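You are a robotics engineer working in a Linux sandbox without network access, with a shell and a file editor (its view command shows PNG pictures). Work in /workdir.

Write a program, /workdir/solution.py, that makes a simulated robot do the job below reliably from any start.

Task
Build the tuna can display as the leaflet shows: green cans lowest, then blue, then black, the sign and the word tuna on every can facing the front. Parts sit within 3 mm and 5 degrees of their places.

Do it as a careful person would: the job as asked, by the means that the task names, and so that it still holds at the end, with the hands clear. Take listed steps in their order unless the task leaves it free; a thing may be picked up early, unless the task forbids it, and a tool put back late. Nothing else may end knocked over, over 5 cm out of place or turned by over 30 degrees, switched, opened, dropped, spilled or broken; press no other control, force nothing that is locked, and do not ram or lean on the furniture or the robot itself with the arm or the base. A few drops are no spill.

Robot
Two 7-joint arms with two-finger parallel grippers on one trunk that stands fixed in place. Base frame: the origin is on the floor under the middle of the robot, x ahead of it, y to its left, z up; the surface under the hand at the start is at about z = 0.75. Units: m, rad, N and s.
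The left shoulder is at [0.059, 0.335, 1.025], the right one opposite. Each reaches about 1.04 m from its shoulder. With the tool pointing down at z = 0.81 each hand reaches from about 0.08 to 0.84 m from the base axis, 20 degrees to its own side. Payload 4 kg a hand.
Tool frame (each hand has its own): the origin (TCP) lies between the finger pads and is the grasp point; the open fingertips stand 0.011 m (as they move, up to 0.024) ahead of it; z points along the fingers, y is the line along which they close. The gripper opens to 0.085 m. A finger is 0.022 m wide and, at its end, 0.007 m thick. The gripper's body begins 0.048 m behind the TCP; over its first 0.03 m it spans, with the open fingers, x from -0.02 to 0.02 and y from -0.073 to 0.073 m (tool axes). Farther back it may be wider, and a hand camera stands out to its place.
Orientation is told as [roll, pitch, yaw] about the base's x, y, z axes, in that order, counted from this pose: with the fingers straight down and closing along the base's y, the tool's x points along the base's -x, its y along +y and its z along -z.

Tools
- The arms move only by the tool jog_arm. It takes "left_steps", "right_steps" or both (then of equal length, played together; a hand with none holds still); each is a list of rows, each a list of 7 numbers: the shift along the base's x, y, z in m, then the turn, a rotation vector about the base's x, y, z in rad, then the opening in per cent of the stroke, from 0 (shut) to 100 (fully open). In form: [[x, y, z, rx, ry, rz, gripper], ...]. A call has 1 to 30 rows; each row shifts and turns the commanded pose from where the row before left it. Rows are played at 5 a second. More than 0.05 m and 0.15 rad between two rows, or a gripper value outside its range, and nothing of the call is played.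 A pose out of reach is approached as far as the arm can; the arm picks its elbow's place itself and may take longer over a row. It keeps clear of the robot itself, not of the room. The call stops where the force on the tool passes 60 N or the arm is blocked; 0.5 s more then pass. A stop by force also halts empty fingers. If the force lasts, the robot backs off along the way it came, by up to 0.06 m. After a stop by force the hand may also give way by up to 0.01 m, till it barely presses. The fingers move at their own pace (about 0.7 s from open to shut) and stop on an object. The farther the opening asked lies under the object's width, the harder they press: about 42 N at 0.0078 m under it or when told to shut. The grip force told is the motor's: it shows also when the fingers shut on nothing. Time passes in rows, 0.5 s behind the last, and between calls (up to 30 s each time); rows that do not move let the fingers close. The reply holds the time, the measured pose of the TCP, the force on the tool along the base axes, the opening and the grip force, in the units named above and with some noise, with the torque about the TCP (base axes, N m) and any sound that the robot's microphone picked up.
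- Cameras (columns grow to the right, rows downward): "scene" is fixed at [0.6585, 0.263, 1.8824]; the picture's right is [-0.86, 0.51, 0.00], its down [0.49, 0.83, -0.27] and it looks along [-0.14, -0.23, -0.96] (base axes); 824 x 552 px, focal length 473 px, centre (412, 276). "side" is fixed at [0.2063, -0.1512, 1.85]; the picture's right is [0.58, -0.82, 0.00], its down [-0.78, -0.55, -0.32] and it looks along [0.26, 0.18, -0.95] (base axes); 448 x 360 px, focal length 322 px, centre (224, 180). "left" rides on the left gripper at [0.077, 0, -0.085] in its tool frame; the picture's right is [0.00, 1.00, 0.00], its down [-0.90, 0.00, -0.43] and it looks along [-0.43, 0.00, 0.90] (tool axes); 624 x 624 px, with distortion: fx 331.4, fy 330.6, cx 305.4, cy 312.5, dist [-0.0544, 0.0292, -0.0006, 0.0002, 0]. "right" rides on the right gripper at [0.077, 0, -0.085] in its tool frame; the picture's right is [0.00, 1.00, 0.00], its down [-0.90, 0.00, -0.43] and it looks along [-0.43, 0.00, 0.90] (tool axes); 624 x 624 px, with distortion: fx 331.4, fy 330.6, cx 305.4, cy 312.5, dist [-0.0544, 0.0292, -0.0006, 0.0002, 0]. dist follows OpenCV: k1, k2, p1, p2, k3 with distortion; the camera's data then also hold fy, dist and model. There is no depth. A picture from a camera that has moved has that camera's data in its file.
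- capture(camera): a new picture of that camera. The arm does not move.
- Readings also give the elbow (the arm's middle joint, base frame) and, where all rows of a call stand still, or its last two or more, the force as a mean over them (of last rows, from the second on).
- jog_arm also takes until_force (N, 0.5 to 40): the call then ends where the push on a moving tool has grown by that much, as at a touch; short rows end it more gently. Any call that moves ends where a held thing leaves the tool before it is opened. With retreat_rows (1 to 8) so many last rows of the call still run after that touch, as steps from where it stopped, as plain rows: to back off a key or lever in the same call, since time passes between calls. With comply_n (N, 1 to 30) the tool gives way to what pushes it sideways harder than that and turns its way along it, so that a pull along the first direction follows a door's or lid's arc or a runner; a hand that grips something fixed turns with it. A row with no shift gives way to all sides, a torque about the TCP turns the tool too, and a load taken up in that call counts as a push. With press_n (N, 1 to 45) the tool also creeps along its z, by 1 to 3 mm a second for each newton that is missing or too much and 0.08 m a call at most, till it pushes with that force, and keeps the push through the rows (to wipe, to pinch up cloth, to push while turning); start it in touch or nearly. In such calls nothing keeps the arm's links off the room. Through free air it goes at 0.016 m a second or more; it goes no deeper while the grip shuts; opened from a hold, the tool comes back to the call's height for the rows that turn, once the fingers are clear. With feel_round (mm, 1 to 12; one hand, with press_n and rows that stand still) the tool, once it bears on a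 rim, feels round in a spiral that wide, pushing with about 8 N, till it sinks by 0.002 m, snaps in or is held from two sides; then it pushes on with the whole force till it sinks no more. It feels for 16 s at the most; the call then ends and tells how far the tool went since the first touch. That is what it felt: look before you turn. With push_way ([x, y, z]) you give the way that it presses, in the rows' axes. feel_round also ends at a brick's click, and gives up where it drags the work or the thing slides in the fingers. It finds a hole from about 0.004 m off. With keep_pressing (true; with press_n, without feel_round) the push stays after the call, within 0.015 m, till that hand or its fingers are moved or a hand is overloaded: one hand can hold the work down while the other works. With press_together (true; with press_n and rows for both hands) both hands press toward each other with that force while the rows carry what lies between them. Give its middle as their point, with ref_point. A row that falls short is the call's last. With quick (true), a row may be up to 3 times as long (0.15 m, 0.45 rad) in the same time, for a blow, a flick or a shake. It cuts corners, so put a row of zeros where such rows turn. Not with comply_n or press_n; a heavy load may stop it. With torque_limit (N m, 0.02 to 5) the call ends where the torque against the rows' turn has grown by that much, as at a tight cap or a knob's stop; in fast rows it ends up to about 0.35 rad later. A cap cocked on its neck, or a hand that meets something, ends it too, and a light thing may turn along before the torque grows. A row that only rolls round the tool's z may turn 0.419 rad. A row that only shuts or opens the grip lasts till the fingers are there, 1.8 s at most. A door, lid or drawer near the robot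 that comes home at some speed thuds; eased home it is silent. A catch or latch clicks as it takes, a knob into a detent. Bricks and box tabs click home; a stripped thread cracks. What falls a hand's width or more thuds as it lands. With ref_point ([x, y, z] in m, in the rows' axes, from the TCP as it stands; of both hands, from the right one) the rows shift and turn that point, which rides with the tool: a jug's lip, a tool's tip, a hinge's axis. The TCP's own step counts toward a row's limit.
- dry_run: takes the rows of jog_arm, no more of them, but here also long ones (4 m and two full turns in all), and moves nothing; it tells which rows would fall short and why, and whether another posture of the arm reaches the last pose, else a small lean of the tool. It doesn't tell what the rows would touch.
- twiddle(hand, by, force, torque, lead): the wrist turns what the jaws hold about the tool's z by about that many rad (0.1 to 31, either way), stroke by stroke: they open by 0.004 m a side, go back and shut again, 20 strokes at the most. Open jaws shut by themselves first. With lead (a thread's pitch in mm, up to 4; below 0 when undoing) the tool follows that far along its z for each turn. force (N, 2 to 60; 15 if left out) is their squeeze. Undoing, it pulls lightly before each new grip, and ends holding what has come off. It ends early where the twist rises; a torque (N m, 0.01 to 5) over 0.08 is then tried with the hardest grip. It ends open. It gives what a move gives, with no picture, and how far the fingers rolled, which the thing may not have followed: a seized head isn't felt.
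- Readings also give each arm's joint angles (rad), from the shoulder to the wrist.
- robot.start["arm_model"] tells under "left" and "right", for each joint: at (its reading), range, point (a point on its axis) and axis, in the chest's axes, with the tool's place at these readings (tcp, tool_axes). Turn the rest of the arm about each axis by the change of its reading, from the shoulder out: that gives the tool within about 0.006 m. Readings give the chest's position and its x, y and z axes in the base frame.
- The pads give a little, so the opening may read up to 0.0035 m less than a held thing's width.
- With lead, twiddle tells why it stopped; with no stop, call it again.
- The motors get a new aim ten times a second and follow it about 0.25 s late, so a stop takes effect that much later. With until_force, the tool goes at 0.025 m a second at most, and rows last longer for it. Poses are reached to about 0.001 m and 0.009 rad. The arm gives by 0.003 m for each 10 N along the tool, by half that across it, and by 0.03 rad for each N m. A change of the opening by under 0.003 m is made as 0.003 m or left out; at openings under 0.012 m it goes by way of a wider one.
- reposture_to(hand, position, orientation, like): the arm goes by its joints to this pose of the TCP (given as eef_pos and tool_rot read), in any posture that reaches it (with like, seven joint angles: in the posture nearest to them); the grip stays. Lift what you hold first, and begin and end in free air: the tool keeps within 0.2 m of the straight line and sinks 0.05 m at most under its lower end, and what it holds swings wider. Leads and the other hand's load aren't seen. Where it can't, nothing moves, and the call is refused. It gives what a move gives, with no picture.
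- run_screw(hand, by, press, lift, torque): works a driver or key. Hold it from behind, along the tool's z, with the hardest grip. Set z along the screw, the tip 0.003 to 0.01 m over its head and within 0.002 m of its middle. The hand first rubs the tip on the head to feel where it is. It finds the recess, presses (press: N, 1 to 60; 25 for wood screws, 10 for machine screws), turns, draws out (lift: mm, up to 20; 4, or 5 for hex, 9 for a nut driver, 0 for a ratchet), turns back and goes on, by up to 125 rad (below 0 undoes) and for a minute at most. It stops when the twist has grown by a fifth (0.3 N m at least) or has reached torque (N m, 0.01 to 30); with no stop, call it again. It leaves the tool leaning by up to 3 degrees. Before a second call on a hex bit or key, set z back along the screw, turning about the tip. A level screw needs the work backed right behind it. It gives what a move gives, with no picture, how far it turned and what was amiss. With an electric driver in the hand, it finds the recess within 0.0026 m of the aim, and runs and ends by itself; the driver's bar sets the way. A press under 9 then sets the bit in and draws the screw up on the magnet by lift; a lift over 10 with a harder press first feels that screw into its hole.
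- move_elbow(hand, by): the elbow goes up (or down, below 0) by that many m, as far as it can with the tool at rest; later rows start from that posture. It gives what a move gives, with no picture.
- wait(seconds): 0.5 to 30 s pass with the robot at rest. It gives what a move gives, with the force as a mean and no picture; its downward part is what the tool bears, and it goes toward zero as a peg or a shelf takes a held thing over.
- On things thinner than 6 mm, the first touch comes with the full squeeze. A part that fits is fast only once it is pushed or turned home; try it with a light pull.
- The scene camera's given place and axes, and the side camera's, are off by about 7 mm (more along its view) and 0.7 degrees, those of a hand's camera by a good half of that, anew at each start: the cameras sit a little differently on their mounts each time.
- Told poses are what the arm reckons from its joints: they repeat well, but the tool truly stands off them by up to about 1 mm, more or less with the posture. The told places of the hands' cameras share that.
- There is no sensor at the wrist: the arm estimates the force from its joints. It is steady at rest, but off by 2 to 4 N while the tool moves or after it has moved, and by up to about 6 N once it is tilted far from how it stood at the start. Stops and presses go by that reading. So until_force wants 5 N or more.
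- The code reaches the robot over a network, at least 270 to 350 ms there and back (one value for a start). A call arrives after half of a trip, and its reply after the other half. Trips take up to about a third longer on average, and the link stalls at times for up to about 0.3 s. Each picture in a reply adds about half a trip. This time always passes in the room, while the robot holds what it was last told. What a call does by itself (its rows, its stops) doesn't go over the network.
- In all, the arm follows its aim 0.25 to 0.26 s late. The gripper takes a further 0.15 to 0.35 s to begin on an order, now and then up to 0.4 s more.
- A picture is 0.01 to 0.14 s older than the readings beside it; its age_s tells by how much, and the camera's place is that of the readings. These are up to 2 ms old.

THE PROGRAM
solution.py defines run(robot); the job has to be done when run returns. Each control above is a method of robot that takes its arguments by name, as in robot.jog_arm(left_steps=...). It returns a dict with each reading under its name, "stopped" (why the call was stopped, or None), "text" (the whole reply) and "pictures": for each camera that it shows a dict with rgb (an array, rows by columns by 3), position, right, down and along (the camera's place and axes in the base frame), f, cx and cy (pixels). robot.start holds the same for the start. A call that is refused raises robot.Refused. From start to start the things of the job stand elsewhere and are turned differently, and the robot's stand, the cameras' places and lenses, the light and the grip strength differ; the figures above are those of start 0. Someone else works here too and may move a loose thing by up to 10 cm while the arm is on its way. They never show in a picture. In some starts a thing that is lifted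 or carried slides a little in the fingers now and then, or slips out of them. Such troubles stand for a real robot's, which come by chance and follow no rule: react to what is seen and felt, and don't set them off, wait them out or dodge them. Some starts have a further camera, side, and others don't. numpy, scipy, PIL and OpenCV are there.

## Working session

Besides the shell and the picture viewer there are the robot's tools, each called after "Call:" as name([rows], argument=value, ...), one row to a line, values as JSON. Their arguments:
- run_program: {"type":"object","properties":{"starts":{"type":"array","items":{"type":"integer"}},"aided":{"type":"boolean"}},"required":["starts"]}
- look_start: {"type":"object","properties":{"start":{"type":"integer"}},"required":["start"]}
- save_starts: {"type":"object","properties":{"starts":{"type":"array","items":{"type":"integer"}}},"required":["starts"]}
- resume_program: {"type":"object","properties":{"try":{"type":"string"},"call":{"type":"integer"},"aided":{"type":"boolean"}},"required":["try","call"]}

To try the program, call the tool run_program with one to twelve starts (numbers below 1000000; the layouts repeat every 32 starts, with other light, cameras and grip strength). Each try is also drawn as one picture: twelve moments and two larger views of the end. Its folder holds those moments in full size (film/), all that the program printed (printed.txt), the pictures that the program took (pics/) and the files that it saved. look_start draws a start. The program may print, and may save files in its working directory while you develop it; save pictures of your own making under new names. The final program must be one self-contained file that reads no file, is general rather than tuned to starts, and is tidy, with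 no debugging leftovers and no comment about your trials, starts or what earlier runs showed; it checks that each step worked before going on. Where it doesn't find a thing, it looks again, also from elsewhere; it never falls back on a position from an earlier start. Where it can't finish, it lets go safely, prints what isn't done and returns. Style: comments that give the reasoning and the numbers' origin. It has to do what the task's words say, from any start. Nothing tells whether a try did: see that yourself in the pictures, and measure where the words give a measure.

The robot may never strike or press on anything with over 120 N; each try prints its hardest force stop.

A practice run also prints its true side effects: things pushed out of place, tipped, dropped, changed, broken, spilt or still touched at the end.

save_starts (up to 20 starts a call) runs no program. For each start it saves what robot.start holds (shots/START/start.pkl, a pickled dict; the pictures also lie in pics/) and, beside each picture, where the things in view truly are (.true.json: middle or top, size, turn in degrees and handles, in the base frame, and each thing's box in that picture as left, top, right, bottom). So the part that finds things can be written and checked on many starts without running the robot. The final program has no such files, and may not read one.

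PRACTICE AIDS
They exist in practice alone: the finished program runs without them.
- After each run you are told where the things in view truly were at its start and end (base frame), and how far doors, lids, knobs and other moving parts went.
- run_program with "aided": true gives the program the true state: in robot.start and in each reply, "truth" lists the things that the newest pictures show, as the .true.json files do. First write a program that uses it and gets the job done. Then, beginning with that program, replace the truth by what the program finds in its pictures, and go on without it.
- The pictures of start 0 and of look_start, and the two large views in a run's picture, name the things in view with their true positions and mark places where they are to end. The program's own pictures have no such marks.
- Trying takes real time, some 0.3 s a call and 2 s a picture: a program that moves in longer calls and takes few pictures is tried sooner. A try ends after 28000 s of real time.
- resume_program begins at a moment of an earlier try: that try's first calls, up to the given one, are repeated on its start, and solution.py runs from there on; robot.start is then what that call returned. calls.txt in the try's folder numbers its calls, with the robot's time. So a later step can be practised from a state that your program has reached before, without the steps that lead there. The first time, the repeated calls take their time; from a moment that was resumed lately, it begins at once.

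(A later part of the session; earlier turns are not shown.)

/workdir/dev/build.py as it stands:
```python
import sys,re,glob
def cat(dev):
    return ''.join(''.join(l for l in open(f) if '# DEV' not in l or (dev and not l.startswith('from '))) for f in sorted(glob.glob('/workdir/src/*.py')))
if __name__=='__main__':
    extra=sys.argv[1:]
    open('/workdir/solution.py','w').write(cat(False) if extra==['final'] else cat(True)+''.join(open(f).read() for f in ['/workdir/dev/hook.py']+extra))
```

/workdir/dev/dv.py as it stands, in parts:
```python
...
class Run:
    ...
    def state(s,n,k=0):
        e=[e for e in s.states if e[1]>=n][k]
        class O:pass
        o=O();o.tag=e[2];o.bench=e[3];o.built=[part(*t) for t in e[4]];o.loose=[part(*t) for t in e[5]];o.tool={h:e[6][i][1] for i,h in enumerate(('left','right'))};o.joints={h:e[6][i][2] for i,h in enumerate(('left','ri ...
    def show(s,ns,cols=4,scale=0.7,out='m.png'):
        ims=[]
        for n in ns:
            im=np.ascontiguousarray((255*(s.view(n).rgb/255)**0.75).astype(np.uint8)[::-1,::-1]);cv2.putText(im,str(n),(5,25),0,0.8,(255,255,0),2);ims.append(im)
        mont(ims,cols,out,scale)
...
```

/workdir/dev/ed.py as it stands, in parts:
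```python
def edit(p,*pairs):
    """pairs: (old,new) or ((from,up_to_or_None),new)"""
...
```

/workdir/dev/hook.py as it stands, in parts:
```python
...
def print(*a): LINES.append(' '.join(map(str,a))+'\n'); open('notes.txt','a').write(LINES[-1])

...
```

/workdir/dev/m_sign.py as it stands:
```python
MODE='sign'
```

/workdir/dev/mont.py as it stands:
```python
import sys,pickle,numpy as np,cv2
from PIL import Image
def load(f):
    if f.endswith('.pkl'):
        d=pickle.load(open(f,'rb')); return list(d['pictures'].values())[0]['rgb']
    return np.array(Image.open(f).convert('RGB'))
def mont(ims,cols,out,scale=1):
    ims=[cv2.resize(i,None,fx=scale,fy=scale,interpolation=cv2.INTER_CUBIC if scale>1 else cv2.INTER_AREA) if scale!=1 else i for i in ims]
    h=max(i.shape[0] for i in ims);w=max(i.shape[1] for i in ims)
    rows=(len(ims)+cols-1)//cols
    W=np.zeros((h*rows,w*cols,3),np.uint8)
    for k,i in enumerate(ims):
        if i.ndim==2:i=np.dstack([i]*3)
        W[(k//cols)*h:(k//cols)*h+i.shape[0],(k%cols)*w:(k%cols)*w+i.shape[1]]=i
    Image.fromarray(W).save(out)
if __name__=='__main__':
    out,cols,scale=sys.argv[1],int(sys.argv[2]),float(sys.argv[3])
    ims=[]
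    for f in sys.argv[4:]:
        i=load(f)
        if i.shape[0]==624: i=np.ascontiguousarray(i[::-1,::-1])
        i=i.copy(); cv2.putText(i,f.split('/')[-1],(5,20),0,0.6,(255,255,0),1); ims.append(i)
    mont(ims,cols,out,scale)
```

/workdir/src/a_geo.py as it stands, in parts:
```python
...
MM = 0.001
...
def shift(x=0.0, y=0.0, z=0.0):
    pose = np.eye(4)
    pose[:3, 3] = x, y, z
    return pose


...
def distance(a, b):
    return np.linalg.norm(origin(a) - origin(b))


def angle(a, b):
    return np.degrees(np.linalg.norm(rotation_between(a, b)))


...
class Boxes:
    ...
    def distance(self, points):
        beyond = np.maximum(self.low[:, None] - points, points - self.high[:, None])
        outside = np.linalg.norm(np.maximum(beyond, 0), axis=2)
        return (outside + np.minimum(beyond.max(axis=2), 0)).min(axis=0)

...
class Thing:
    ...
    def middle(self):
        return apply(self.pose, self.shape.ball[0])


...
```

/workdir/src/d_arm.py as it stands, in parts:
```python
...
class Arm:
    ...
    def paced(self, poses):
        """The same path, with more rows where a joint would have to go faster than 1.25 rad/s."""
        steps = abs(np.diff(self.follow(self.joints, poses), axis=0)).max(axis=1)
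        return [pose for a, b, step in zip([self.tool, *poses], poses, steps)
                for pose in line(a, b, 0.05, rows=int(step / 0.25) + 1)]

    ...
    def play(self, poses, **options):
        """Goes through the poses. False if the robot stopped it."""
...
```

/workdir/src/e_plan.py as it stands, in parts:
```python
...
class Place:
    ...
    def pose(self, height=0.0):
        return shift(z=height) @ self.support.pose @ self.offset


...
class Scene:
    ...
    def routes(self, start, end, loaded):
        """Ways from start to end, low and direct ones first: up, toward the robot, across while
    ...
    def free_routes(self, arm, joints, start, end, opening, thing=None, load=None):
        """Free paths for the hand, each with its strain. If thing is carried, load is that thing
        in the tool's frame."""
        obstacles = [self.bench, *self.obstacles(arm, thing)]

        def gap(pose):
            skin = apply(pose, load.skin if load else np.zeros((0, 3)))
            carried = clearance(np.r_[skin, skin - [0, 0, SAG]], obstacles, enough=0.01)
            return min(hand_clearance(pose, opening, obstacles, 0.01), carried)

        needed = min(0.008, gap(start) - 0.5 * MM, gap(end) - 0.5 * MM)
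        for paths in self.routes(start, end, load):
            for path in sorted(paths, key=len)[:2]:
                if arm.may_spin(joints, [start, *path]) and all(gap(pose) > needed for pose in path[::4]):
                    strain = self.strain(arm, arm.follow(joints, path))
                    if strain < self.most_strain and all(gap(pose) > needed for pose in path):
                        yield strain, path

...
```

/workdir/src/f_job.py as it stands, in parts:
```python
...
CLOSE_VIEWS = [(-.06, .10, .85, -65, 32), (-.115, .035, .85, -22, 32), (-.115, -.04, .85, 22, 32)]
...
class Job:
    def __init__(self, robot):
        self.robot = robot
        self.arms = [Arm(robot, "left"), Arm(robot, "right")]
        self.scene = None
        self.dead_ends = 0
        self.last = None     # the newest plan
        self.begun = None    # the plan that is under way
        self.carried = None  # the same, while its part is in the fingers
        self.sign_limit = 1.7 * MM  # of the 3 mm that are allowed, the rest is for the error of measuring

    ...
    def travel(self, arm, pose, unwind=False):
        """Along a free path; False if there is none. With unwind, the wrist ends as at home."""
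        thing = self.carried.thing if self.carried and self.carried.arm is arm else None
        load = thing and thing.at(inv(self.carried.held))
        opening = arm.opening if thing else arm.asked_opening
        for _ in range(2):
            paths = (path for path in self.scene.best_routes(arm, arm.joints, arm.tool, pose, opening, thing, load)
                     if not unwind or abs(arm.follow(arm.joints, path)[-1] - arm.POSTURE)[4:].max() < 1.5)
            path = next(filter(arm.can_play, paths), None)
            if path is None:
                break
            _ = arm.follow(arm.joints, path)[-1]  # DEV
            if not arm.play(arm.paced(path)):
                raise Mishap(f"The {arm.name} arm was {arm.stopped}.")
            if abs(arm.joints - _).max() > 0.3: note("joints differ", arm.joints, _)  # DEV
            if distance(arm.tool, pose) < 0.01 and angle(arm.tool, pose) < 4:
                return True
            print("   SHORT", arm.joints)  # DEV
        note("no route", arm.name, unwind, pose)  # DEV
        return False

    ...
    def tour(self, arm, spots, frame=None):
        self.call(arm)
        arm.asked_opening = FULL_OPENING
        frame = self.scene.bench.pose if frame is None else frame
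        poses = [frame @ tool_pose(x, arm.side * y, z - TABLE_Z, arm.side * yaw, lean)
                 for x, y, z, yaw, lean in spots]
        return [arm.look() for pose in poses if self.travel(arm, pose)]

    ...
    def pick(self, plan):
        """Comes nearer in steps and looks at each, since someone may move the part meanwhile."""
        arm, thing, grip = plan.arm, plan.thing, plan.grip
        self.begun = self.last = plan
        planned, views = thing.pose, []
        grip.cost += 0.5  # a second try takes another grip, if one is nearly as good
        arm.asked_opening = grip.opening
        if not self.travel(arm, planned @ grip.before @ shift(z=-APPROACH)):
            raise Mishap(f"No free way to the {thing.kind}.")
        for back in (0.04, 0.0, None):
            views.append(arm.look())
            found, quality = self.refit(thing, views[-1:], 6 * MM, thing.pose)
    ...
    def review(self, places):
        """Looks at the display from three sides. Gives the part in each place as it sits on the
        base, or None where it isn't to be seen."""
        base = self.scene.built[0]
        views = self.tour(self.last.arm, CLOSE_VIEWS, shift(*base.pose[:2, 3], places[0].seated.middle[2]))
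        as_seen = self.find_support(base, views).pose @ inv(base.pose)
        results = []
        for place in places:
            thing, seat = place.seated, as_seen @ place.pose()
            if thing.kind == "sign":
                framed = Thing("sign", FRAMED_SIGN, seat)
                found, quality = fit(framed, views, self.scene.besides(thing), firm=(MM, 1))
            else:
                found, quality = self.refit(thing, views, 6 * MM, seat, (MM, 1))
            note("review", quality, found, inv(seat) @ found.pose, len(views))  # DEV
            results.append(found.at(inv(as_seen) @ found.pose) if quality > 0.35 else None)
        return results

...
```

```bash
cd /workdir/dev && grep -n "self.last\|\.last\b" ../src/*.py; python3 - <<'E'
from ed import edit
edit('src/e_plan.py',("""        needed = min(0.008, gap(start) - 0.5 * MM, gap(end) - 0.5 * MM)
        for paths in self.routes(start, end, load):
""","""        needed = min(0.008, gap(start) - 0.5 * MM, gap(end) - 0.5 * MM)
        for paths in self.routes(start, end, load) if gap(end) > -3 * MM else ():
"""))
edit('src/f_job.py',("        self.last = None     # the newest plan\n","        self.barred = []     # poses on the way to which an arm was blocked\n"),
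("self.begun = self.last = plan","self.begun = plan"),
("""        views = self.tour(self.last.arm, CLOSE_VIEWS, shift(*base.pose[:2, 3], places[0].seated.middle[2]))
""","""        nearer = max(self.arms, key=lambda arm: arm.side * base.pose[1, 3])
        views = self.tour(nearer, CLOSE_VIEWS, shift(*base.pose[:2, 3], places[0].seated.middle[2]))
"""),
("""        for _ in range(2):
            paths = (path for""","""        if any(distance(pose, other) < 0.03 and angle(pose, other) < 20 for other in self.barred):
            return False
        for _ in range(2):
            paths = (path for"""),
("""            if not arm.play(arm.paced(path)):
                raise""","""            if not arm.play(arm.paced(path)):
                if "blocked" in arm.stopped:
                    self.barred.append(pose)
                raise"""))
E
cat ../src/c_find.py
```

```text
../src/c_find.py:47:        self.last = [top[p] for p in peaks]  # DEV
../src/f_job.py:34:        self.last = None     # the newest plan
../src/f_job.py:192:        self.begun = self.last = plan
../src/f_job.py:436:        views = self.tour(self.last.arm, CLOSE_VIEWS, shift(*base.pose[:2, 3], places[0].seated.middle[2]))
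from b_vision import *  # DEV
# ---------------------------------------------------------------------------- finding things

class Search:
    """Slides outlines over a patch of the table. For each height, all pictures are laid onto
    the level plane there: only edges that truly are at that height come to lie on each other."""

    def __init__(self, views, x_range, y_range, step, others=()):
        self.views, self.step, self.others = views, step, others
        self.grid = plane_grid(np.eye(4), x_range, y_range, step)
        self.fields = {}

    def field(self, level):
        """The edges at a height, as complex numbers whose angle is twice their direction."""
        if level not in self.fields:
            total, count = 0, 0.3
            for view in self.views:
                rgb, seen = view.flatten(self.grid + [0, 0, level * self.step], self.others)
                rgb = cv2.GaussianBlur(rgb, None, 0.8)
                dx, dy = np.gradient(rgb, axis=(0, 1))
                faint = FAINT_EDGE * (cv2.blur(rgb.mean(axis=2), (7, 7)) + 20)
                edge = ((dy - 1j * dx) ** 2).mean(axis=2) / ((dx ** 2 + dy ** 2).mean(axis=2) + faint ** 2)
                total, count = total + seen * edge, count + seen
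            self.fields[level] = (total / count).astype(np.complex64)
        return self.fields[level]

    def best(self, guesses, count):
        """The best places for a thing, which is given over the origin in each way it may lie."""
        rows, columns = self.grid.shape[:2]
        top, winner = np.zeros((rows, columns), np.float32), np.zeros((rows, columns), int)
        for number, guess in enumerate(guesses):
            score = np.zeros_like(top)
            eyes = apply(inv(guess.pose), [[-1, side, TABLE_Z + 2] for side in (-0.5, 0.5)])
            points, ways = map(np.concatenate, zip(*map(guess.shape.edges, eyes)))
            points, ways = apply(guess.pose, points), ways @ guess.pose[:3, :3].T
            level = np.flatnonzero(abs(ways[:, 2]) < 0.5)
            some = level[::1 + len(level) // 90]
            for (i, j, k), (x, y, _) in zip(np.rint(points[some] / self.step).astype(int), ways[some]):
                moved = self.field(k)[max(i, 0):max(rows + i, 0), max(j, 0):max(columns + j, 0)]
                score[max(-i, 0):max(rows - i, 0), max(-j, 0):max(columns - j, 0)] += (
                    moved * np.complex64((x - 1j * y) ** 2 / len(some))).real
            winner[score > top] = number
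            top = np.maximum(top, score)
        peaks = np.argwhere((top == ndimage.maximum_filter(top, 9)) & (top > 0.15))
        peaks = sorted(map(tuple, peaks), key=lambda peak: -top[peak])[:count]
        guesses = [guesses[winner[peak]] for peak in peaks]
        self.last = [top[p] for p in peaks]  # DEV
        return [guess.at(shift(*self.grid[peak]) @ guess.pose) for guess, peak in zip(guesses, peaks)]


def fit_bench(x, y, views, others=()):
    found, _ = fit(Thing("bench", BENCH, shift(x, y, TABLE_Z)), views, others, slide=0.015, twist=0)
    return found.at(shift(*found.pose[:2, 3], TABLE_Z))


def find_bench(views):
    """The bench, or None. Its long edges match anywhere along y, so its two ends are weighed alone."""
    search = Search(views, (0.2, 1.2), (-0.9, 0.9), 6 * MM)
    xs, ys = search.grid[:, 0, 0], search.grid[0, :, 1]
    for guess in search.best([Thing("bench", BENCH, shift(z=TABLE_Z))], 1):
        on_top = abs(xs - guess.middle[0]) < 0.19
        across = search.field(round(TABLE_Z / search.step))[on_top].real.mean(axis=0)
        ends = sum(np.interp(ys + end[0, 1], ys, across, 0, 0) for end in (BENCH.low, BENCH.high))
        if ends.max() > 0.5:  # other lines on the bench give up to 0.4
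            return fit_bench(guess.pose[0, 3], ys[ends.argmax()], views)
    return None


# The print is the same on all cans: from and to in degrees from the middle of the front (the
# fish and the word tuna, between two dashed lines), bottom and top in mm, and how dense it is.
WHITE_PRINT = [(-152, -99, 7, 30, 0.9),                              # table of nutrients
               (93, 137, 9, 28, 1.0), (98, 130, 14, 25, -0.6)]       # bar code
INK_PRINT = [(-81, -72, 5, 33, 0.5), (71, 80, 5, 33, 0.5),           # dashed lines
             (-58, -56, 15, 27, 0.4), (-41, -39, 15, 27, 0.4),       # fish
             (-27, -21, 21, 33, 1.0),                                # t
             (-13, -7, 21, 31, 1.0), (-2, 4, 21, 31, 1.0),           # u
             (11, 17, 21, 31, 1.0), (23, 29, 21, 31, 1.0),           # n
             (35, 46, 21, 31, 0.5), (46, 52, 21, 31, 1.0),           # a
             (-30, 58, 14, 18, 0.3)]                                 # flavour


@functools.lru_cache(maxsize=None)
def label_print(kind):
    """The label's brightness, by mm and degree. The ink is light on black and else dark."""
    sheet = np.zeros((CAN_HEIGHT, 360))
    for patches, sign in ((WHITE_PRINT, 1), (INK_PRINT, 0.8 if kind == "black can" else -0.6)):
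        for left, right, bottom, top, density in patches:
            sheet[bottom:top, 180 + left:180 + right] += sign * density
    return sheet


def label_edges(sheet):
    """The steps along the label: unlike its brightness, they don't change with gloss and shade."""
    return ndimage.gaussian_filter(sheet, (1, 2), order=(0, 1), mode=("nearest", "wrap"))[5:32]


def read_label(can, views, others=()):
    """Unrolls the can's wall. Gives the can with its true turn, and how well the print
    matches, as a correlation."""
    wall = LABEL.wall(np.radians(np.arange(0.5, 360)), np.arange(0.5, CAN_HEIGHT)[:, None] * MM)
    points, normals = apply(can.pose, wall), unit(wall * [1, 1, 0]) @ can.pose[:3, :3].T
    edges, weight = 0, 1e-9
    for view in views:
        facing = (unit(view.eye - points) * normals).sum(axis=2)
        seen = view.sees(points[:, ::4], others).repeat(4, axis=1)
        seen = ndimage.minimum_filter(seen, (3, 9), mode=("nearest", "wrap"))
        sharpness = (seen * np.maximum(facing - 0.2, 0) / distance(view.pose, can.pose))[5:32] ** 2
        red = view.colours(points)[..., 0]  # green and blue differ most from white in red
        edges, weight = edges + label_edges(np.log(red + 20)) * sharpness, weight + sharpness
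    if weight.max() < 0.1:
        return can, 0.0
    edges, model, weight = edges / weight, label_edges(label_print(can.kind)), np.sqrt(weight)

    def slide(a, b):
        return fft.irfft((fft.rfft(a) * fft.rfft(b).conj()).sum(axis=0))

    match = slide(weight * edges, model) / np.sqrt(slide(weight, model ** 2 + 1e-4)
                                                   * (weight * edges ** 2).sum())
    read_label.second = np.roll(match,-match.argmax())[7:-7].max()  # DEV
    return can.at(can.pose @ turn("z", match.argmax())), match.max()


def tint(thing, views, others, points, normals):
    """How much greener, bluer and brighter than the table round it these points of a thing
    are, as logarithms. Views from the side count less: gloss washes the colours out there."""
    points, normals = apply(thing.pose, points), normals @ thing.pose[:3, :3].T
    radius = thing.shape.ball[1] + (0.025 if thing.middle[2] < TABLE_Z + 0.03 else 0.09)
    ring = Cylinder(radius / MM, 0, 0).wall(np.arange(0, 6.3, 0.1), TABLE_Z)
    ring[:, :2] += thing.middle[:2]
    total, weight = np.zeros(3), 1e-9
    for view in views:
        facing = (unit(view.eye - points) * normals).sum(axis=1) * view.sees(points, others)
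        seen, bare = facing > max(0.2, 0.6 * facing.max()), view.sees(ring, [thing, *others])
        if seen.sum() > 10 and bare.sum() > 5:
            table = np.log(view.colours(ring[bare]) + 10)
            table = np.median(table[table[:, 0] >= np.median(table[:, 0])], axis=0)  # not the wall
            red, green, blue = (np.log(view.colours(points[seen]) + 10) - table).mean(axis=0)
            share = (facing[seen] ** 6).sum() / distance(view.pose, thing.pose) ** 2
            total += share * np.array([green - (red + blue) / 2, blue - red, green])
            weight += share
    return total / weight


def recognise_sign(sign, views, others):
    """The sign is cream in front and else blue. Its title is darker than the line below, and
    its socket darker than its top."""

    def patch(x, y, z, normal):
        points = np.array(list(itertools.product(*(np.arange(a, b + 1) * MM for a, b in (x, y, z)))))
        return tint(sign, views, others, points, np.array(normal))

    def darker(a, b):
        return b[2] - a[2] if a.any() and b.any() else 0.0

    blue = [patch((x, x), (-55, 55), (8, 42), [x / 12, 0, 0])[1] for x in (-12, 12)]
    rims = [patch((-8, 8), (25, 55), (z, z), [0, 0, z / 25 - 1]) for z in (0, 50)]
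    holes = [patch((-3, 3), (-10, 10), (z, z), [0, 0, z / 25 - 1]) for z in (0, 50)]
    if not any(blue) or max(*blue, rims[0][1], rims[1][1]) < 0.25 or any(0 != rim[1] < 0.12 for rim in rims):
        return None
    x = 12 if (blue[0] > 0.25 if blue[0] else blue[1] < 0.25) else -12
    lines = [patch((x, x), (-52, 52), z, [x / 12, 0, 0]) for z in ((15, 22), (28, 35))]
    upright = darker(lines[1], lines[0]) + darker(holes[0], rims[0]) - darker(holes[1], rims[1])
    recognise_sign.info = np.array([darker(lines[1], lines[0]), darker(holes[0], rims[0]), darker(holes[1], rims[1])])  # DEV
    sign = sign.flipped("z") if x > 0 else sign
    return sign if upright + 0.15 * sign.pose[2, 2] > 0 else sign.flipped("x")


def recognise(thing, views, others):
    """Checks a fitted shape by its colours. Gives the part as it truly lies, or None. The limits
    lie midway between the tints of the parts and that of the bare table, which is 0."""
    if thing.kind == "sign":
        return recognise_sign(thing, views, others)
    if thing.kind in CANS:
        wall = LABEL.wall(np.arange(0, 6.3, 0.1), np.arange(5, 32, 3)[:, None] * MM).reshape(-1, 3)
        green, blue, _ = tint(thing, views, others, wall, unit(wall * [1, 1, 0]))
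        can = part("green can" if green > 0.05 else "blue can" if blue > 0.16 else "black can", thing.pose)
        (can, match), (flipped, other) = (read_label(way, views, others) for way in (can, can.flipped("x")))
        return None if max(match, other) < 0.4 else flipped if other > match + 0.1 * can.pose[2, 2] else can
    skin = thing.shape.skin
    _, blue, light = tint(thing, views, others, 0.8 * skin + 0.2 * skin.mean(axis=0), thing.pose[2, :3])
    fitting = {"post": blue < -0.15, "base": blue > 0.25}.get(thing.kind, light > -0.1)
    return thing if fitting else None


def attitudes(kind):
    """How a part is laid out, and how else its outline may stand once it has been dropped."""
    up, flat, on_side = np.eye(4), turn("y", 90), turn("x", -90)
    return {"post": [flat, on_side], "sign": [up, flat, on_side]}.get(kind, [up, flat] if kind in CANS else [up])


def resting(kind, attitude):
    """A part on the table, with its middle over the origin."""
    thing = part(kind, attitude)
    return thing.at(shift(*-thing.middle[:2], TABLE_Z - thing.skin[:, 2].min()) @ attitude)


def levelled(thing):
    """The attitude in which a tilted part would come to rest on the table."""
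    up = thing.pose[2, :3]
    rolls = thing.kind in CANS and abs(up[2]) < 0.7
    up = thing.pose[:3, :3] @ unit(up * ([1, 1, 0] if rolls else abs(up) == abs(up).max()))
    return rotate(unit(np.cross(up, [0, 0, 1])) * np.arccos(min(up[2], 1))) @ thing.pose


def is_askew(thing):
    """Whether a part leans on something. The post and its sign lean by up to 4 degrees anyway."""
    return angle(thing.pose, levelled(thing)) > 6


def overlap(thing, others, depth):
    """Whether the thing reaches more than depth mm into one of the others."""
    skin = thing.shape.skin
    return clearance(apply(thing.pose, skin - depth * MM * np.sign(skin - thing.shape.ball[0])), others) < 0


PERCHES = (9, 16, 38, 52, 61, 97, 106, 142)  # mm: the tops of loose parts and of the display's tiers


def guesses_for(kind, disorder):
    """Lists of the ways in which a part may lie over the origin. Disorder 0: as it is laid out;
    1: also tipped over; 2: also on top of something, or leaning on it."""

    def turned(things, span):
        upright = all(thing.kind in CANS and tilt_of(thing.pose) < 1 for thing in things)
        return [thing.at(turn("z", yaw) @ thing.pose) for thing in things
                for yaw in range(0, 1 if upright else span, 10 if kind in CANS else 4)]

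    for attitude in attitudes(kind)[:None if disorder else 1]:
        thing, span = resting(kind, attitude), 180 if kind in ("post", "sign", *CANS) else 360
        yield turned([thing], span)
        if disorder > 1 and thing.middle[2] < TABLE_Z + 0.04:
            yield turned([thing.at(shift(z=z * MM) @ thing.pose) for z in PERCHES], span)
            yield turned([resting(kind, turn(axis, side * tilt) @ attitude) for axis in "yx"[:1 if kind in CANS else 2]
                          for side in (-1, 1) for tilt in (7, 15, 23, 32, 41)], span)


def fit_found(guess, views, known, disorder):
    """Fits a guess. One that may be leaning is rocked for as long as that makes it fit better.
    Shelves half fit each other, also end for end: their tabs tell them apart."""
    thing, quality = fit(guess, views, known, slide=7 * MM, twist=4)
    while disorder > 1 and quality > 0.42:
        middle = shift(*thing.middle)
        rocked = (thing.at(middle @ turn(axis, tilt) @ inv(middle) @ thing.pose) for axis in "xy" for tilt in (-6, 6))
        best = max((fit(way, views, known, slide=4 * MM, twist=2, firm=(3 * MM, 4)) for way in rocked),
                   key=lambda found: found[1])
        if best[1] < quality + 0.02:
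            break
        thing, quality = best
    if "shelf" in thing.kind and quality > 0.4:
        quality = min(quality, fit(replace(thing, shape=Boxes(*TAB)), views, known, slide=3 * MM, twist=0)[1])
    return thing, quality


def find_parts(search, wanted, known, disorder=0, least=0.47):
    """Those of the wanted kinds that are in sight besides the known things. True parts show 0.5
    to 0.9 of their edges; the clearest fits claim their spots first."""
    fits, wanted = [], list(wanted)
    for kind, count in Counter(CANS[0] if kind in CANS else kind for kind in wanted).items():
        for guesses in guesses_for(kind, disorder):
            guesses = [guess for guess in search.best(guesses, count + len(known) + 7) if not overlap(guess, known, 4)]
            fits += [fit_found(guess, search.views, known, disorder) for guess in guesses[:count + 7]]
    likely = [thing for thing, quality in sorted(fits, key=lambda pair: -pair[1]) if quality > least]
    find_parts.fits = fits  # DEV
    found = []
    for thing in likely:
        if not overlap(thing, found, 3):
            nearby = [other for other in likely if other.kind in CANS and not overlap(other, [thing], 3)]
            thing = recognise(thing, search.views, known + nearby)
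            if thing and thing.kind in wanted:
                wanted.remove(thing.kind)
                found.append(thing)
    return found
```

```bash
cd /workdir && python3 dev/build.py dev/m_sign.py
```

```text
(no output)
```

Call:
run_program(starts=[36,9,37,2], aided=true)

```text
start 36: the program ran to its end; ended at 738 s after 329 calls; force stops 0; side effects: none; picture: runs/016_start36/film.png
truly, at the start (base frame, m): display base middle [0.6, -0.051, 0.772], turned -88.0 degrees; display post middle [0.663, -0.506, 0.756], turned -98.0 degrees; small sweet corn can middle [0.578, 0.167, 0.769], turned -62.0 degrees; small sweet corn can middle [0.567, 0.284, 0.769], turned -117.0 degrees; small sweet corn can middle [0.666, 0.17, 0.769], turned -128.0 degrees; small sweet corn can middle [0.663, 0.27, 0.769], turned -65.0 degrees; long shelf middle [0.796, 0.326, 0.755], turned 74.0 degrees; small spring water can middle [0.57, -0.25, 0.769], turned -125.0 degrees; small spring water can middle [0.586, -0.335, 0.769], turned -76.0 degrees; small spring water can middle [0.611, -0.42, 0.769], turned -24.0 degrees; short shelf middle [0.797, -0.366, 0.755], turned -97.0 degrees; small hot pepper can middle [0.666, -0.25, 0.769], turned -57.0 degrees; small hot pepper can middle [0.671, -0.34, 0.769], turned -98.0 degrees; display sign middle [0.885, -0.352, 0.775], turned 92.0 degrees; leaflet middle [0.816, -0.04, 0.883], turned -90.0 degrees
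truly, at the end (base frame, m): display base middle [0.6, -0.051, 0.772], turned -88.0 degrees; display post middle [0.634, -0.049, 0.846], turned -88.0 degrees; small sweet corn can middle [0.578, 0.167, 0.769], turned -62.0 degrees; small sweet corn can middle [0.567, 0.284, 0.769], turned -117.0 degrees; small sweet corn can middle [0.666, 0.17, 0.769], turned -128.0 degrees; small sweet corn can middle [0.663, 0.27, 0.769], turned -65.0 degrees; long shelf middle [0.796, 0.326, 0.755], turned 74.0 degrees; small spring water can middle [0.57, -0.25, 0.769], turned -125.0 degrees; small spring water can middle [0.586, -0.335, 0.769], turned -76.0 degrees; small spring water can middle [0.611, -0.42, 0.769], turned -24.0 degrees; short shelf middle [0.715, -0.439, 0.755], turned 18.0 degrees; small hot pepper can middle [0.666, -0.25, 0.769], turned -57.0 degrees; small hot pepper can middle [0.671, -0.34, 0.769], turned -98.0 degrees; display sign middle [0.847, -0.351, 0.762], turned 98.0 degrees; corn wheel middle [0.334, 0.628, 0.767], turned 101.0 degrees; corn wheel middle [0.407, 0.628, 0.767], turned 104.0 degrees
   TESTDROP 111 post 4 28
dropped
   TESTDROP 232 sign 0 57
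dropped
There is no sign that a hand can bring.
There is no sign that a hand can bring.
Not done: There is no sign that a hand can bring. Still to be placed: green can, green can, green can, green can, long shelf, blue can, blue can, blue can, short shelf, black can, black can, sign
 calls 329 t 737.8 cpu 176 MB 264

start 9: the program ran to its end; ended at 1091 s after 506 calls; force stops 0; side effects: none; picture: runs/016_start9/film.png
truly, at the start (base frame, m): display base middle [0.639, 0.111, 0.772], turned -89.0 degrees; display post middle [0.779, -0.351, 0.756], turned -84.0 degrees; small sweet corn can middle [0.569, 0.302, 0.769], turned 120.0 degrees; small sweet corn can middle [0.581, 0.438, 0.769], turned -137.0 degrees; small sweet corn can middle [0.658, 0.318, 0.769], turned -128.0 degrees; small sweet corn can middle [0.714, 0.414, 0.769], turned -90.0 degrees; long shelf middle [0.754, 0.553, 0.755], turned 90.0 degrees; small spring water can middle [0.566, -0.096, 0.769], turned -134.0 degrees; small spring water can middle [0.58, -0.183, 0.769], turned -78.0 degrees; small spring water can middle [0.606, -0.314, 0.769], turned -33.0 degrees; short shelf middle [0.781, -0.2, 0.755], turned -93.0 degrees; small hot pepper can middle [0.656, -0.081, 0.769], turned -53.0 degrees; small hot pepper can middle [0.667, -0.191, 0.769], turned -91.0 degrees; display sign middle [0.865, -0.21, 0.775], turned -95.0 degrees; leaflet middle [0.816, 0.11, 0.883], turned -90.0 degrees
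truly, at the end (base frame, m): display base middle [0.639, 0.111, 0.772], turned -89.0 degrees; display post middle [0.673, 0.112, 0.846], turned 91.0 degrees; small sweet corn can middle [0.569, 0.302, 0.769], turned 120.0 degrees; small sweet corn can middle [0.581, 0.438, 0.769], turned -137.0 degrees; small sweet corn can middle [0.658, 0.318, 0.769], turned -128.0 degrees; small sweet corn can middle [0.714, 0.414, 0.769], turned -90.0 degrees; long shelf middle [0.754, 0.553, 0.755], turned 90.0 degrees; small spring water can middle [0.566, -0.096, 0.769], turned -134.0 degrees; small spring water can middle [0.58, -0.183, 0.769], turned -78.0 degrees; small spring water can middle [0.606, -0.314, 0.769], turned -33.0 degrees; short shelf middle [0.786, -0.199, 0.755], turned -93.0 degrees; small hot pepper can middle [0.656, -0.081, 0.769], turned -53.0 degrees; small hot pepper can middle [0.667, -0.191, 0.769], turned -91.0 degrees; display sign middle [0.673, 0.111, 0.933], turned -89.0 degrees
The post isn't as it was.
   TESTDROP 143 post 0 42
dropped
   TESTDROP 248 sign 0 24
dropped
   EXTRA 299 {'heard': 'thud'}
   TESTDROP 300 sign 0 25
dropped
There is no free way for the sign.
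   SLID sign [-0.3  0.2 -5.1] 0.7
The display is built.
 calls 506 t 1090.9 cpu 208 MB 253

start 37: the program ran to its end; ended at 3110 s after 1210 calls; force stops 0; side effects: none; picture: runs/016_start37/film.png
truly, at the start (base frame, m): display base middle [0.55, 0.017, 0.772], turned -81.0 degrees; display post middle [0.676, -0.432, 0.756], turned -79.0 degrees; small sweet corn can middle [0.531, 0.215, 0.769], turned -66.0 degrees; small sweet corn can middle [0.539, 0.312, 0.769], turned -110.0 degrees; small sweet corn can middle [0.616, 0.22, 0.769], turned -128.0 degrees; small sweet corn can middle [0.668, 0.351, 0.769], turned -84.0 degrees; long shelf middle [0.769, 0.365, 0.755], turned -88.0 degrees; small spring water can middle [0.534, -0.171, 0.769], turned -95.0 degrees; small spring water can middle [0.516, -0.262, 0.769], turned -71.0 degrees; small spring water can middle [0.538, -0.417, 0.769], turned -31.0 degrees; short shelf middle [0.736, -0.284, 0.755], turned -91.0 degrees; small hot pepper can middle [0.619, -0.184, 0.769], turned -54.0 degrees; small hot pepper can middle [0.608, -0.278, 0.769], turned -93.0 degrees; display sign middle [0.834, -0.347, 0.775], turned -89.0 degrees; leaflet middle [0.769, 0.023, 0.883], turned -90.0 degrees
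truly, at the end (base frame, m): display base middle [0.55, 0.017, 0.772], turned -81.0 degrees; display post middle [0.584, 0.022, 0.846], turned 98.0 degrees; small sweet corn can middle [0.531, 0.215, 0.769], turned -66.0 degrees; small sweet corn can middle [0.539, 0.312, 0.769], turned -110.0 degrees; small sweet corn can middle [0.616, 0.22, 0.769], turned -128.0 degrees; small sweet corn can middle [0.668, 0.351, 0.769], turned -84.0 degrees; long shelf middle [0.769, 0.365, 0.755], turned -88.0 degrees; small spring water can middle [0.534, -0.171, 0.769], turned -95.0 degrees; small spring water can middle [0.516, -0.262, 0.769], turned -71.0 degrees; small spring water can middle [0.538, -0.417, 0.769], turned -31.0 degrees; short shelf middle [0.736, -0.283, 0.755], turned -91.0 degrees; small hot pepper can middle [0.619, -0.184, 0.769], turned -54.0 degrees; small hot pepper can middle [0.608, -0.278, 0.769], turned -93.0 degrees; display sign middle [0.684, -0.421, 0.762], turned 153.0 degrees
']
   MISSING ['sign']
   MISSING ['sign']
The fingers didn't get the sign.
   MISSING ['sign']
   MISSING ['sign']
   MISSING ['sign']
The sign isn't as it was.
   MISSING ['sign']
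   MISSING ['sign']
   MISSING ['sign']
The sign isn't as it was.
   MISSING ['sign']
   MISSING ['sign']
The sign isn't as it was.
   SLID sign [  0.1   8.3 -10.3] 5.5
   TESTDROP 1163 sign 0 81
dropped
The sign isn't as it was.
Not done: The sign won't go to its place. Still to be placed: green can, green can, green can, green can, long shelf, blue can, blue can, blue can, short shelf, black can, black can, sign
 calls 1210 t 3110.3 cpu 2994 MB 307

start 2: the program ran to its end; ended at 1171 s after 549 calls; force stops 0; side effects: none; picture: runs/016_start2/film.png
truly, at the start (base frame, m): display base middle [0.548, 0.068, 0.772], turned -83.0 degrees; display post middle [0.712, -0.38, 0.756], turned -88.0 degrees; small sweet corn can middle [0.506, 0.266, 0.769], turned -65.0 degrees; small sweet corn can middle [0.51, 0.388, 0.769], turned -115.0 degrees; small sweet corn can middle [0.609, 0.265, 0.769], turned -126.0 degrees; small sweet corn can middle [0.601, 0.413, 0.769], turned -65.0 degrees; long shelf middle [0.729, 0.448, 0.755], turned -98.0 degrees; small spring water can middle [0.526, -0.149, 0.769], turned 135.0 degrees; small spring water can middle [0.504, -0.234, 0.769], turned -82.0 degrees; small spring water can middle [0.538, -0.344, 0.769], turned -23.0 degrees; short shelf middle [0.722, -0.239, 0.755], turned -96.0 degrees; small hot pepper can middle [0.616, -0.154, 0.769], turned -54.0 degrees; small hot pepper can middle [0.596, -0.254, 0.769], turned -99.0 degrees; display sign middle [0.823, -0.266, 0.775], turned -85.0 degrees; leaflet middle [0.766, 0.06, 0.883], turned -90.0 degrees
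truly, at the end (base frame, m): display base middle [0.548, 0.068, 0.772], turned -83.0 degrees; display post middle [0.582, 0.072, 0.846], turned 97.0 degrees; small sweet corn can middle [0.506, 0.266, 0.769], turned -65.0 degrees; small sweet corn can middle [0.51, 0.388, 0.769], turned -115.0 degrees; small sweet corn can middle [0.609, 0.265, 0.769], turned -126.0 degrees; small sweet corn can middle [0.601, 0.413, 0.769], turned -65.0 degrees; long shelf middle [0.729, 0.448, 0.755], turned -98.0 degrees; small spring water can middle [0.526, -0.149, 0.769], turned 135.0 degrees; small spring water can middle [0.504, -0.234, 0.769], turned -82.0 degrees; small spring water can middle [0.538, -0.344, 0.769], turned -23.0 degrees; short shelf middle [0.586, -0.44, 0.755], turned -161.0 degrees; small hot pepper can middle [0.616, -0.154, 0.769], turned -54.0 degrees; small hot pepper can middle [0.595, -0.254, 0.769], turned -100.0 degrees; display sign middle [0.581, 0.071, 0.933], turned -83.0 degrees
   TESTDROP 111 post 0 29
dropped
   EXTRA 209 {'heard': 'thud'}
   TESTDROP 210 sign 12 27
dropped
The sign has shifted too far in the fingers.
   EXTRA 446 {'heard': 'thud'}
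   TESTDROP 447 sign 0 19
dropped
The display is built.
 calls 549 t 1171.2 cpu 277 MB 265
```

```bash
cd /workdir; for s in 36 37; do echo == $s; sed -n '/TESTDROP.*sign/,$p' runs/016_start$s/notes.txt | cut -c1-150 | grep -v "dry \| stop " | sed 's/survey.*\(sign[ @][^d]*d\( tilt[0-9]*\)\?\).*/survey \1/; s/survey blue.*/survey -/;s/survey black.*/survey -/;s/survey short.*/survey -/' | head -70; done
```

```text
== 36
   TESTDROP 232 sign 0 57
dropped
239/235 t493 no route right False [824.2 -451.4 910.0][-81.3 127.6 23.3]
267/267 t540 survey -
There is no sign that a hand can bring.
269/267 t564 no route right False [761.4 -454.3 910.0][-81.3 127.6 23.3]
278/278 t583 no route right True [360.0 -330.0 1080.0][31.3 177.3 0.0]
278/278 t583 no route right False [360.0 -180.0 1080.0][34.2 176.7 0.0]
297/297 t622 survey -
There is no sign that a hand can bring.
299/297 t650 no route right False [761.4 -454.5 910.0][-81.3 127.6 23.3]
308/308 t670 no route right True [360.0 -330.0 1080.0][31.3 177.3 0.0]
308/308 t670 no route right False [360.0 -180.0 1080.0][34.5 176.7 0.0]
327/327 t709 survey -
Not done: There is no sign that a hand can bring. Still to be placed: green can, green can, green can, green can, long shelf, blue can, blue can, blue
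== 37
   TESTDROP 216 sign 20 28
dropped
237/237 t476 base again 0.72 base err[-0.4 -0.7 -1.1] -1.0d
255/255 t497 survey -
   MISSING ['blue can', 'sign']
273/273 t547 survey green can err[-0.4 -0.0 0.2] 0.0d green can err[-0.6 0.3 0.1] 0.0d green can err[-0.9 -0.2 0.1] 0.0d green can err[-1.0 -0.2 -0.0]
   MISSING ['blue can']
287/287 t597 survey -
305/305 t637 support 0.81 base err[-0.3 -0.0 -0.1] -0.7d [0.2 0.9 0.4][-0.3 -0.2 0.3]
305/305 t637 review 0.96 post err[-0.7 0.3 0.5] -0.2d [-0.2 0.4 0.5][0.1 0.0 -0.6] 3
308/305 t645 PLAN sign left bench 90.00 45.00 24.00
311/305 t657 joints differ [-0.76 1.23 -0.18 0.90 -0.95 1.20 3.05] [-0.93 1.32 -0.69 0.90 -0.43 1.04 2.85]
313/313 t658 pick? 0.04 0.19 sign err[297.0 581.8 17.3] -127.0d
The sign isn't as it was.
316/313 t668 joints differ [-0.31 -0.01 -0.30 1.76 -0.00 1.39 2.80] [-0.87 -0.00 -0.85 1.75 -0.00 1.39 2.81]
317/313 t670 no route left False [735.7 561.4 910.0][81.3 127.6 -23.3]
326/326 t687 no route left True [360.0 330.0 1080.0][31.3 -177.3 -0.0]
347/347 t722 survey green can err[-0.3 -0.1 0.2] -1.0d green can err[-1.0 0.1 -0.1] 1.0d green can err[-0.7 0.3 0.1] 0.0d green can err[-0.9 -0.1 0.0]
   MISSING ['sign']
366/366 t774 survey -
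   MISSING ['sign']
381/381 t825 survey green can err[-0.3 -0.1 0.2] -1.0d green can err[-1.0 0.1 -0.1] 1.0d green can err[-0.7 0.3 0.1] 0.0d green can err[-0.9 -0.1 0.0]
   MISSING ['sign']
395/395 t872 survey -
397/395 t906 PLAN sign left bench 45.00 90.00 50.00
402/402 t919 pick? 0.04 0.48 sign err[31.6 100.7 -1.4] 143.9d
The sign isn't as it was.
420/420 t959 base again 0.81 base err[-0.3 -0.1 -0.0] -0.7d
438/438 t980 survey long shelf err[-0.2 -0.4 0.6] 0.9d green can err[-0.2 -0.3 0.1] 0.0d green can err[-0.8 -0.2 0.0] 1.0d green can err[-0.3 0.3 0.2]
   MISSING ['sign']
456/456 t1029 survey -
   MISSING ['sign']
470/470 t1076 survey long shelf err[-0.2 -0.4 0.6] 0.9d green can err[-0.2 -0.3 0.1] 0.0d green can err[-0.8 -0.2 0.0] 1.0d green can err[-0.3 0.3 0.2
   MISSING ['sign']
484/484 t1124 survey -
   MISSING ['sign']
499/499 t1176 survey long shelf err[-0.2 -0.4 0.6] 0.9d green can err[-0.2 -0.3 0.1] 0.0d green can err[-0.8 -0.2 0.0] 1.0d green can err[-0.3 0.3 0.2
502/499 t1211 PLAN sign left bench 45.00 90.00 50.00
507/507 t1223 pick? 0.04 0.48 sign err[24.2 154.9 -2.9] 145.3d
The sign isn't as it was.
525/525 t1263 base again 0.81 base err[-0.4 0.1 0.2] -0.7d
543/543 t1285 survey green can err[-0.5 0.1 0.2] 0.0d green can err[-0.8 -0.1 0.0] 1.0d long shelf err[-0.4 -0.5 0.6] 0.3d green can err[-0.4 0.4 0.3]
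   MISSING ['sign']
561/561 t1336 survey -
   MISSING ['sign']
575/575 t1383 survey green can err[-0.5 0.1 0.2] 0.0d green can err[-0.8 -0.1 0.0] 1.0d long shelf err[-0.4 -0.5 0.6] 0.3d green can err[-0.4 0.4 0.3]
577/575 t1417 PLAN sign left bench -161.57 90.00 50.00
584/584 t1428 pick? 0.00 0.48 sign err[32.0 102.0 -1.9] 145.4d
The sign isn't as it was.
603/603 t1466 base again 0.81 base err[-0.2 -0.0 0.0] -0.7d
621/621 t1488 survey green can err[-0.4 -0.2 0.2] -0.0d green can err[-0.8 -0.4 0.1] -0.0d long shelf err[-0.5 -0.6 0.6] 0.2d green can err[-0.4 0.4 0
   MISSING ['sign']
639/639 t1537 survey -
   MISSING ['sign']
653/653 t1584 survey green can err[-0.4 -0.2 0.2] -0.0d green can err[-0.8 -0.4 0.1] -0.0d long shelf err[-0.5 -0.6 0.6] 0.2d green can err[-0.4 0.4 0
   MISSING ['sign']
667/667 t1631 survey -
670/667 t1668 PLAN sign left bench 45.00 90.00 50.00
675/675 t1681 pick? 0.04 0.58 sign err[31.2 112.1 -2.6] 145.5d
The sign isn't as it was.
694/694 t1723 base again 0.80 base err[-0.2 -0.0 0.1] -0.7d
713/713 t1747 survey green can err[-0.4 -0.2 0.2] 0.0d green can err[-0.8 -0.1 0.1] 1.0d long shelf err[-0.5 -0.6 0.6] 0.2d green can err[-0.4 0.4 0.3
   MISSING ['sign']
732/732 t1798 survey -
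   MISSING ['sign']
747/747 t1847 survey green can err[-0.4 -0.2 0.2] 0.0d green can err[-0.8 -0.1 0.1] 1.0d long shelf err[-0.5 -0.6 0.6] 0.2d green can err[-0.4 0.4 0.3
   MISSING ['sign']
762/762 t1896 survey -
765/762 t1933 PLAN sign left bench -161.57 90.00 50.00
775/775 t1949 pick 0.50 sign err[30.6 101.7 0.3] 145.3d
```

```bash
cd /workdir/dev && python3 - <<'E'
from dv import *
R=Run('016_start37')
ns=[n for n in R.pics if 216<n<=313]
print(ns)
for n in (237,305): print([ (t['centre'],t['yaw'],t['tilt']) for t in R.pics[n][5] if 'sign' in t['name']])
R.show([ns[1],ns[2],ns[3],ns[4],ns[-2],313,402,507],cols=4,scale=0.6)
R=Run('016_start36');n=max(R.pics);print([ (t['centre'],t['yaw'],t['tilt']) for t in R.pics[n][5] if 'sign' in t['name']]);st=R.state(n);print([(t.kind,t.pose) for t in st.loose if t.kind=='sign'],st.bench[:3,3])
E
```

```text
[219, 228, 232, 237, 243, 247, 251, 255, 261, 265, 269, 273, 279, 283, 287, 296, 300, 305, 313]
[([0.491, -0.093, 0.781], -47.0, 90)]
[([0.491, -0.093, 0.781], -47.0, 90)]
[([0.847, -0.351, 0.762], 98.0, 90)]
[('sign', array([[-0.  ,  0.13,  0.99,  0.82],
       [ 0.  , -0.99,  0.13, -0.35],
       [ 1.  ,  0.  ,  0.  ,  0.76],
       [ 0.  ,  0.  ,  0.  ,  1.  ]]))] [ 0.91 -0.04  0.75]
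```

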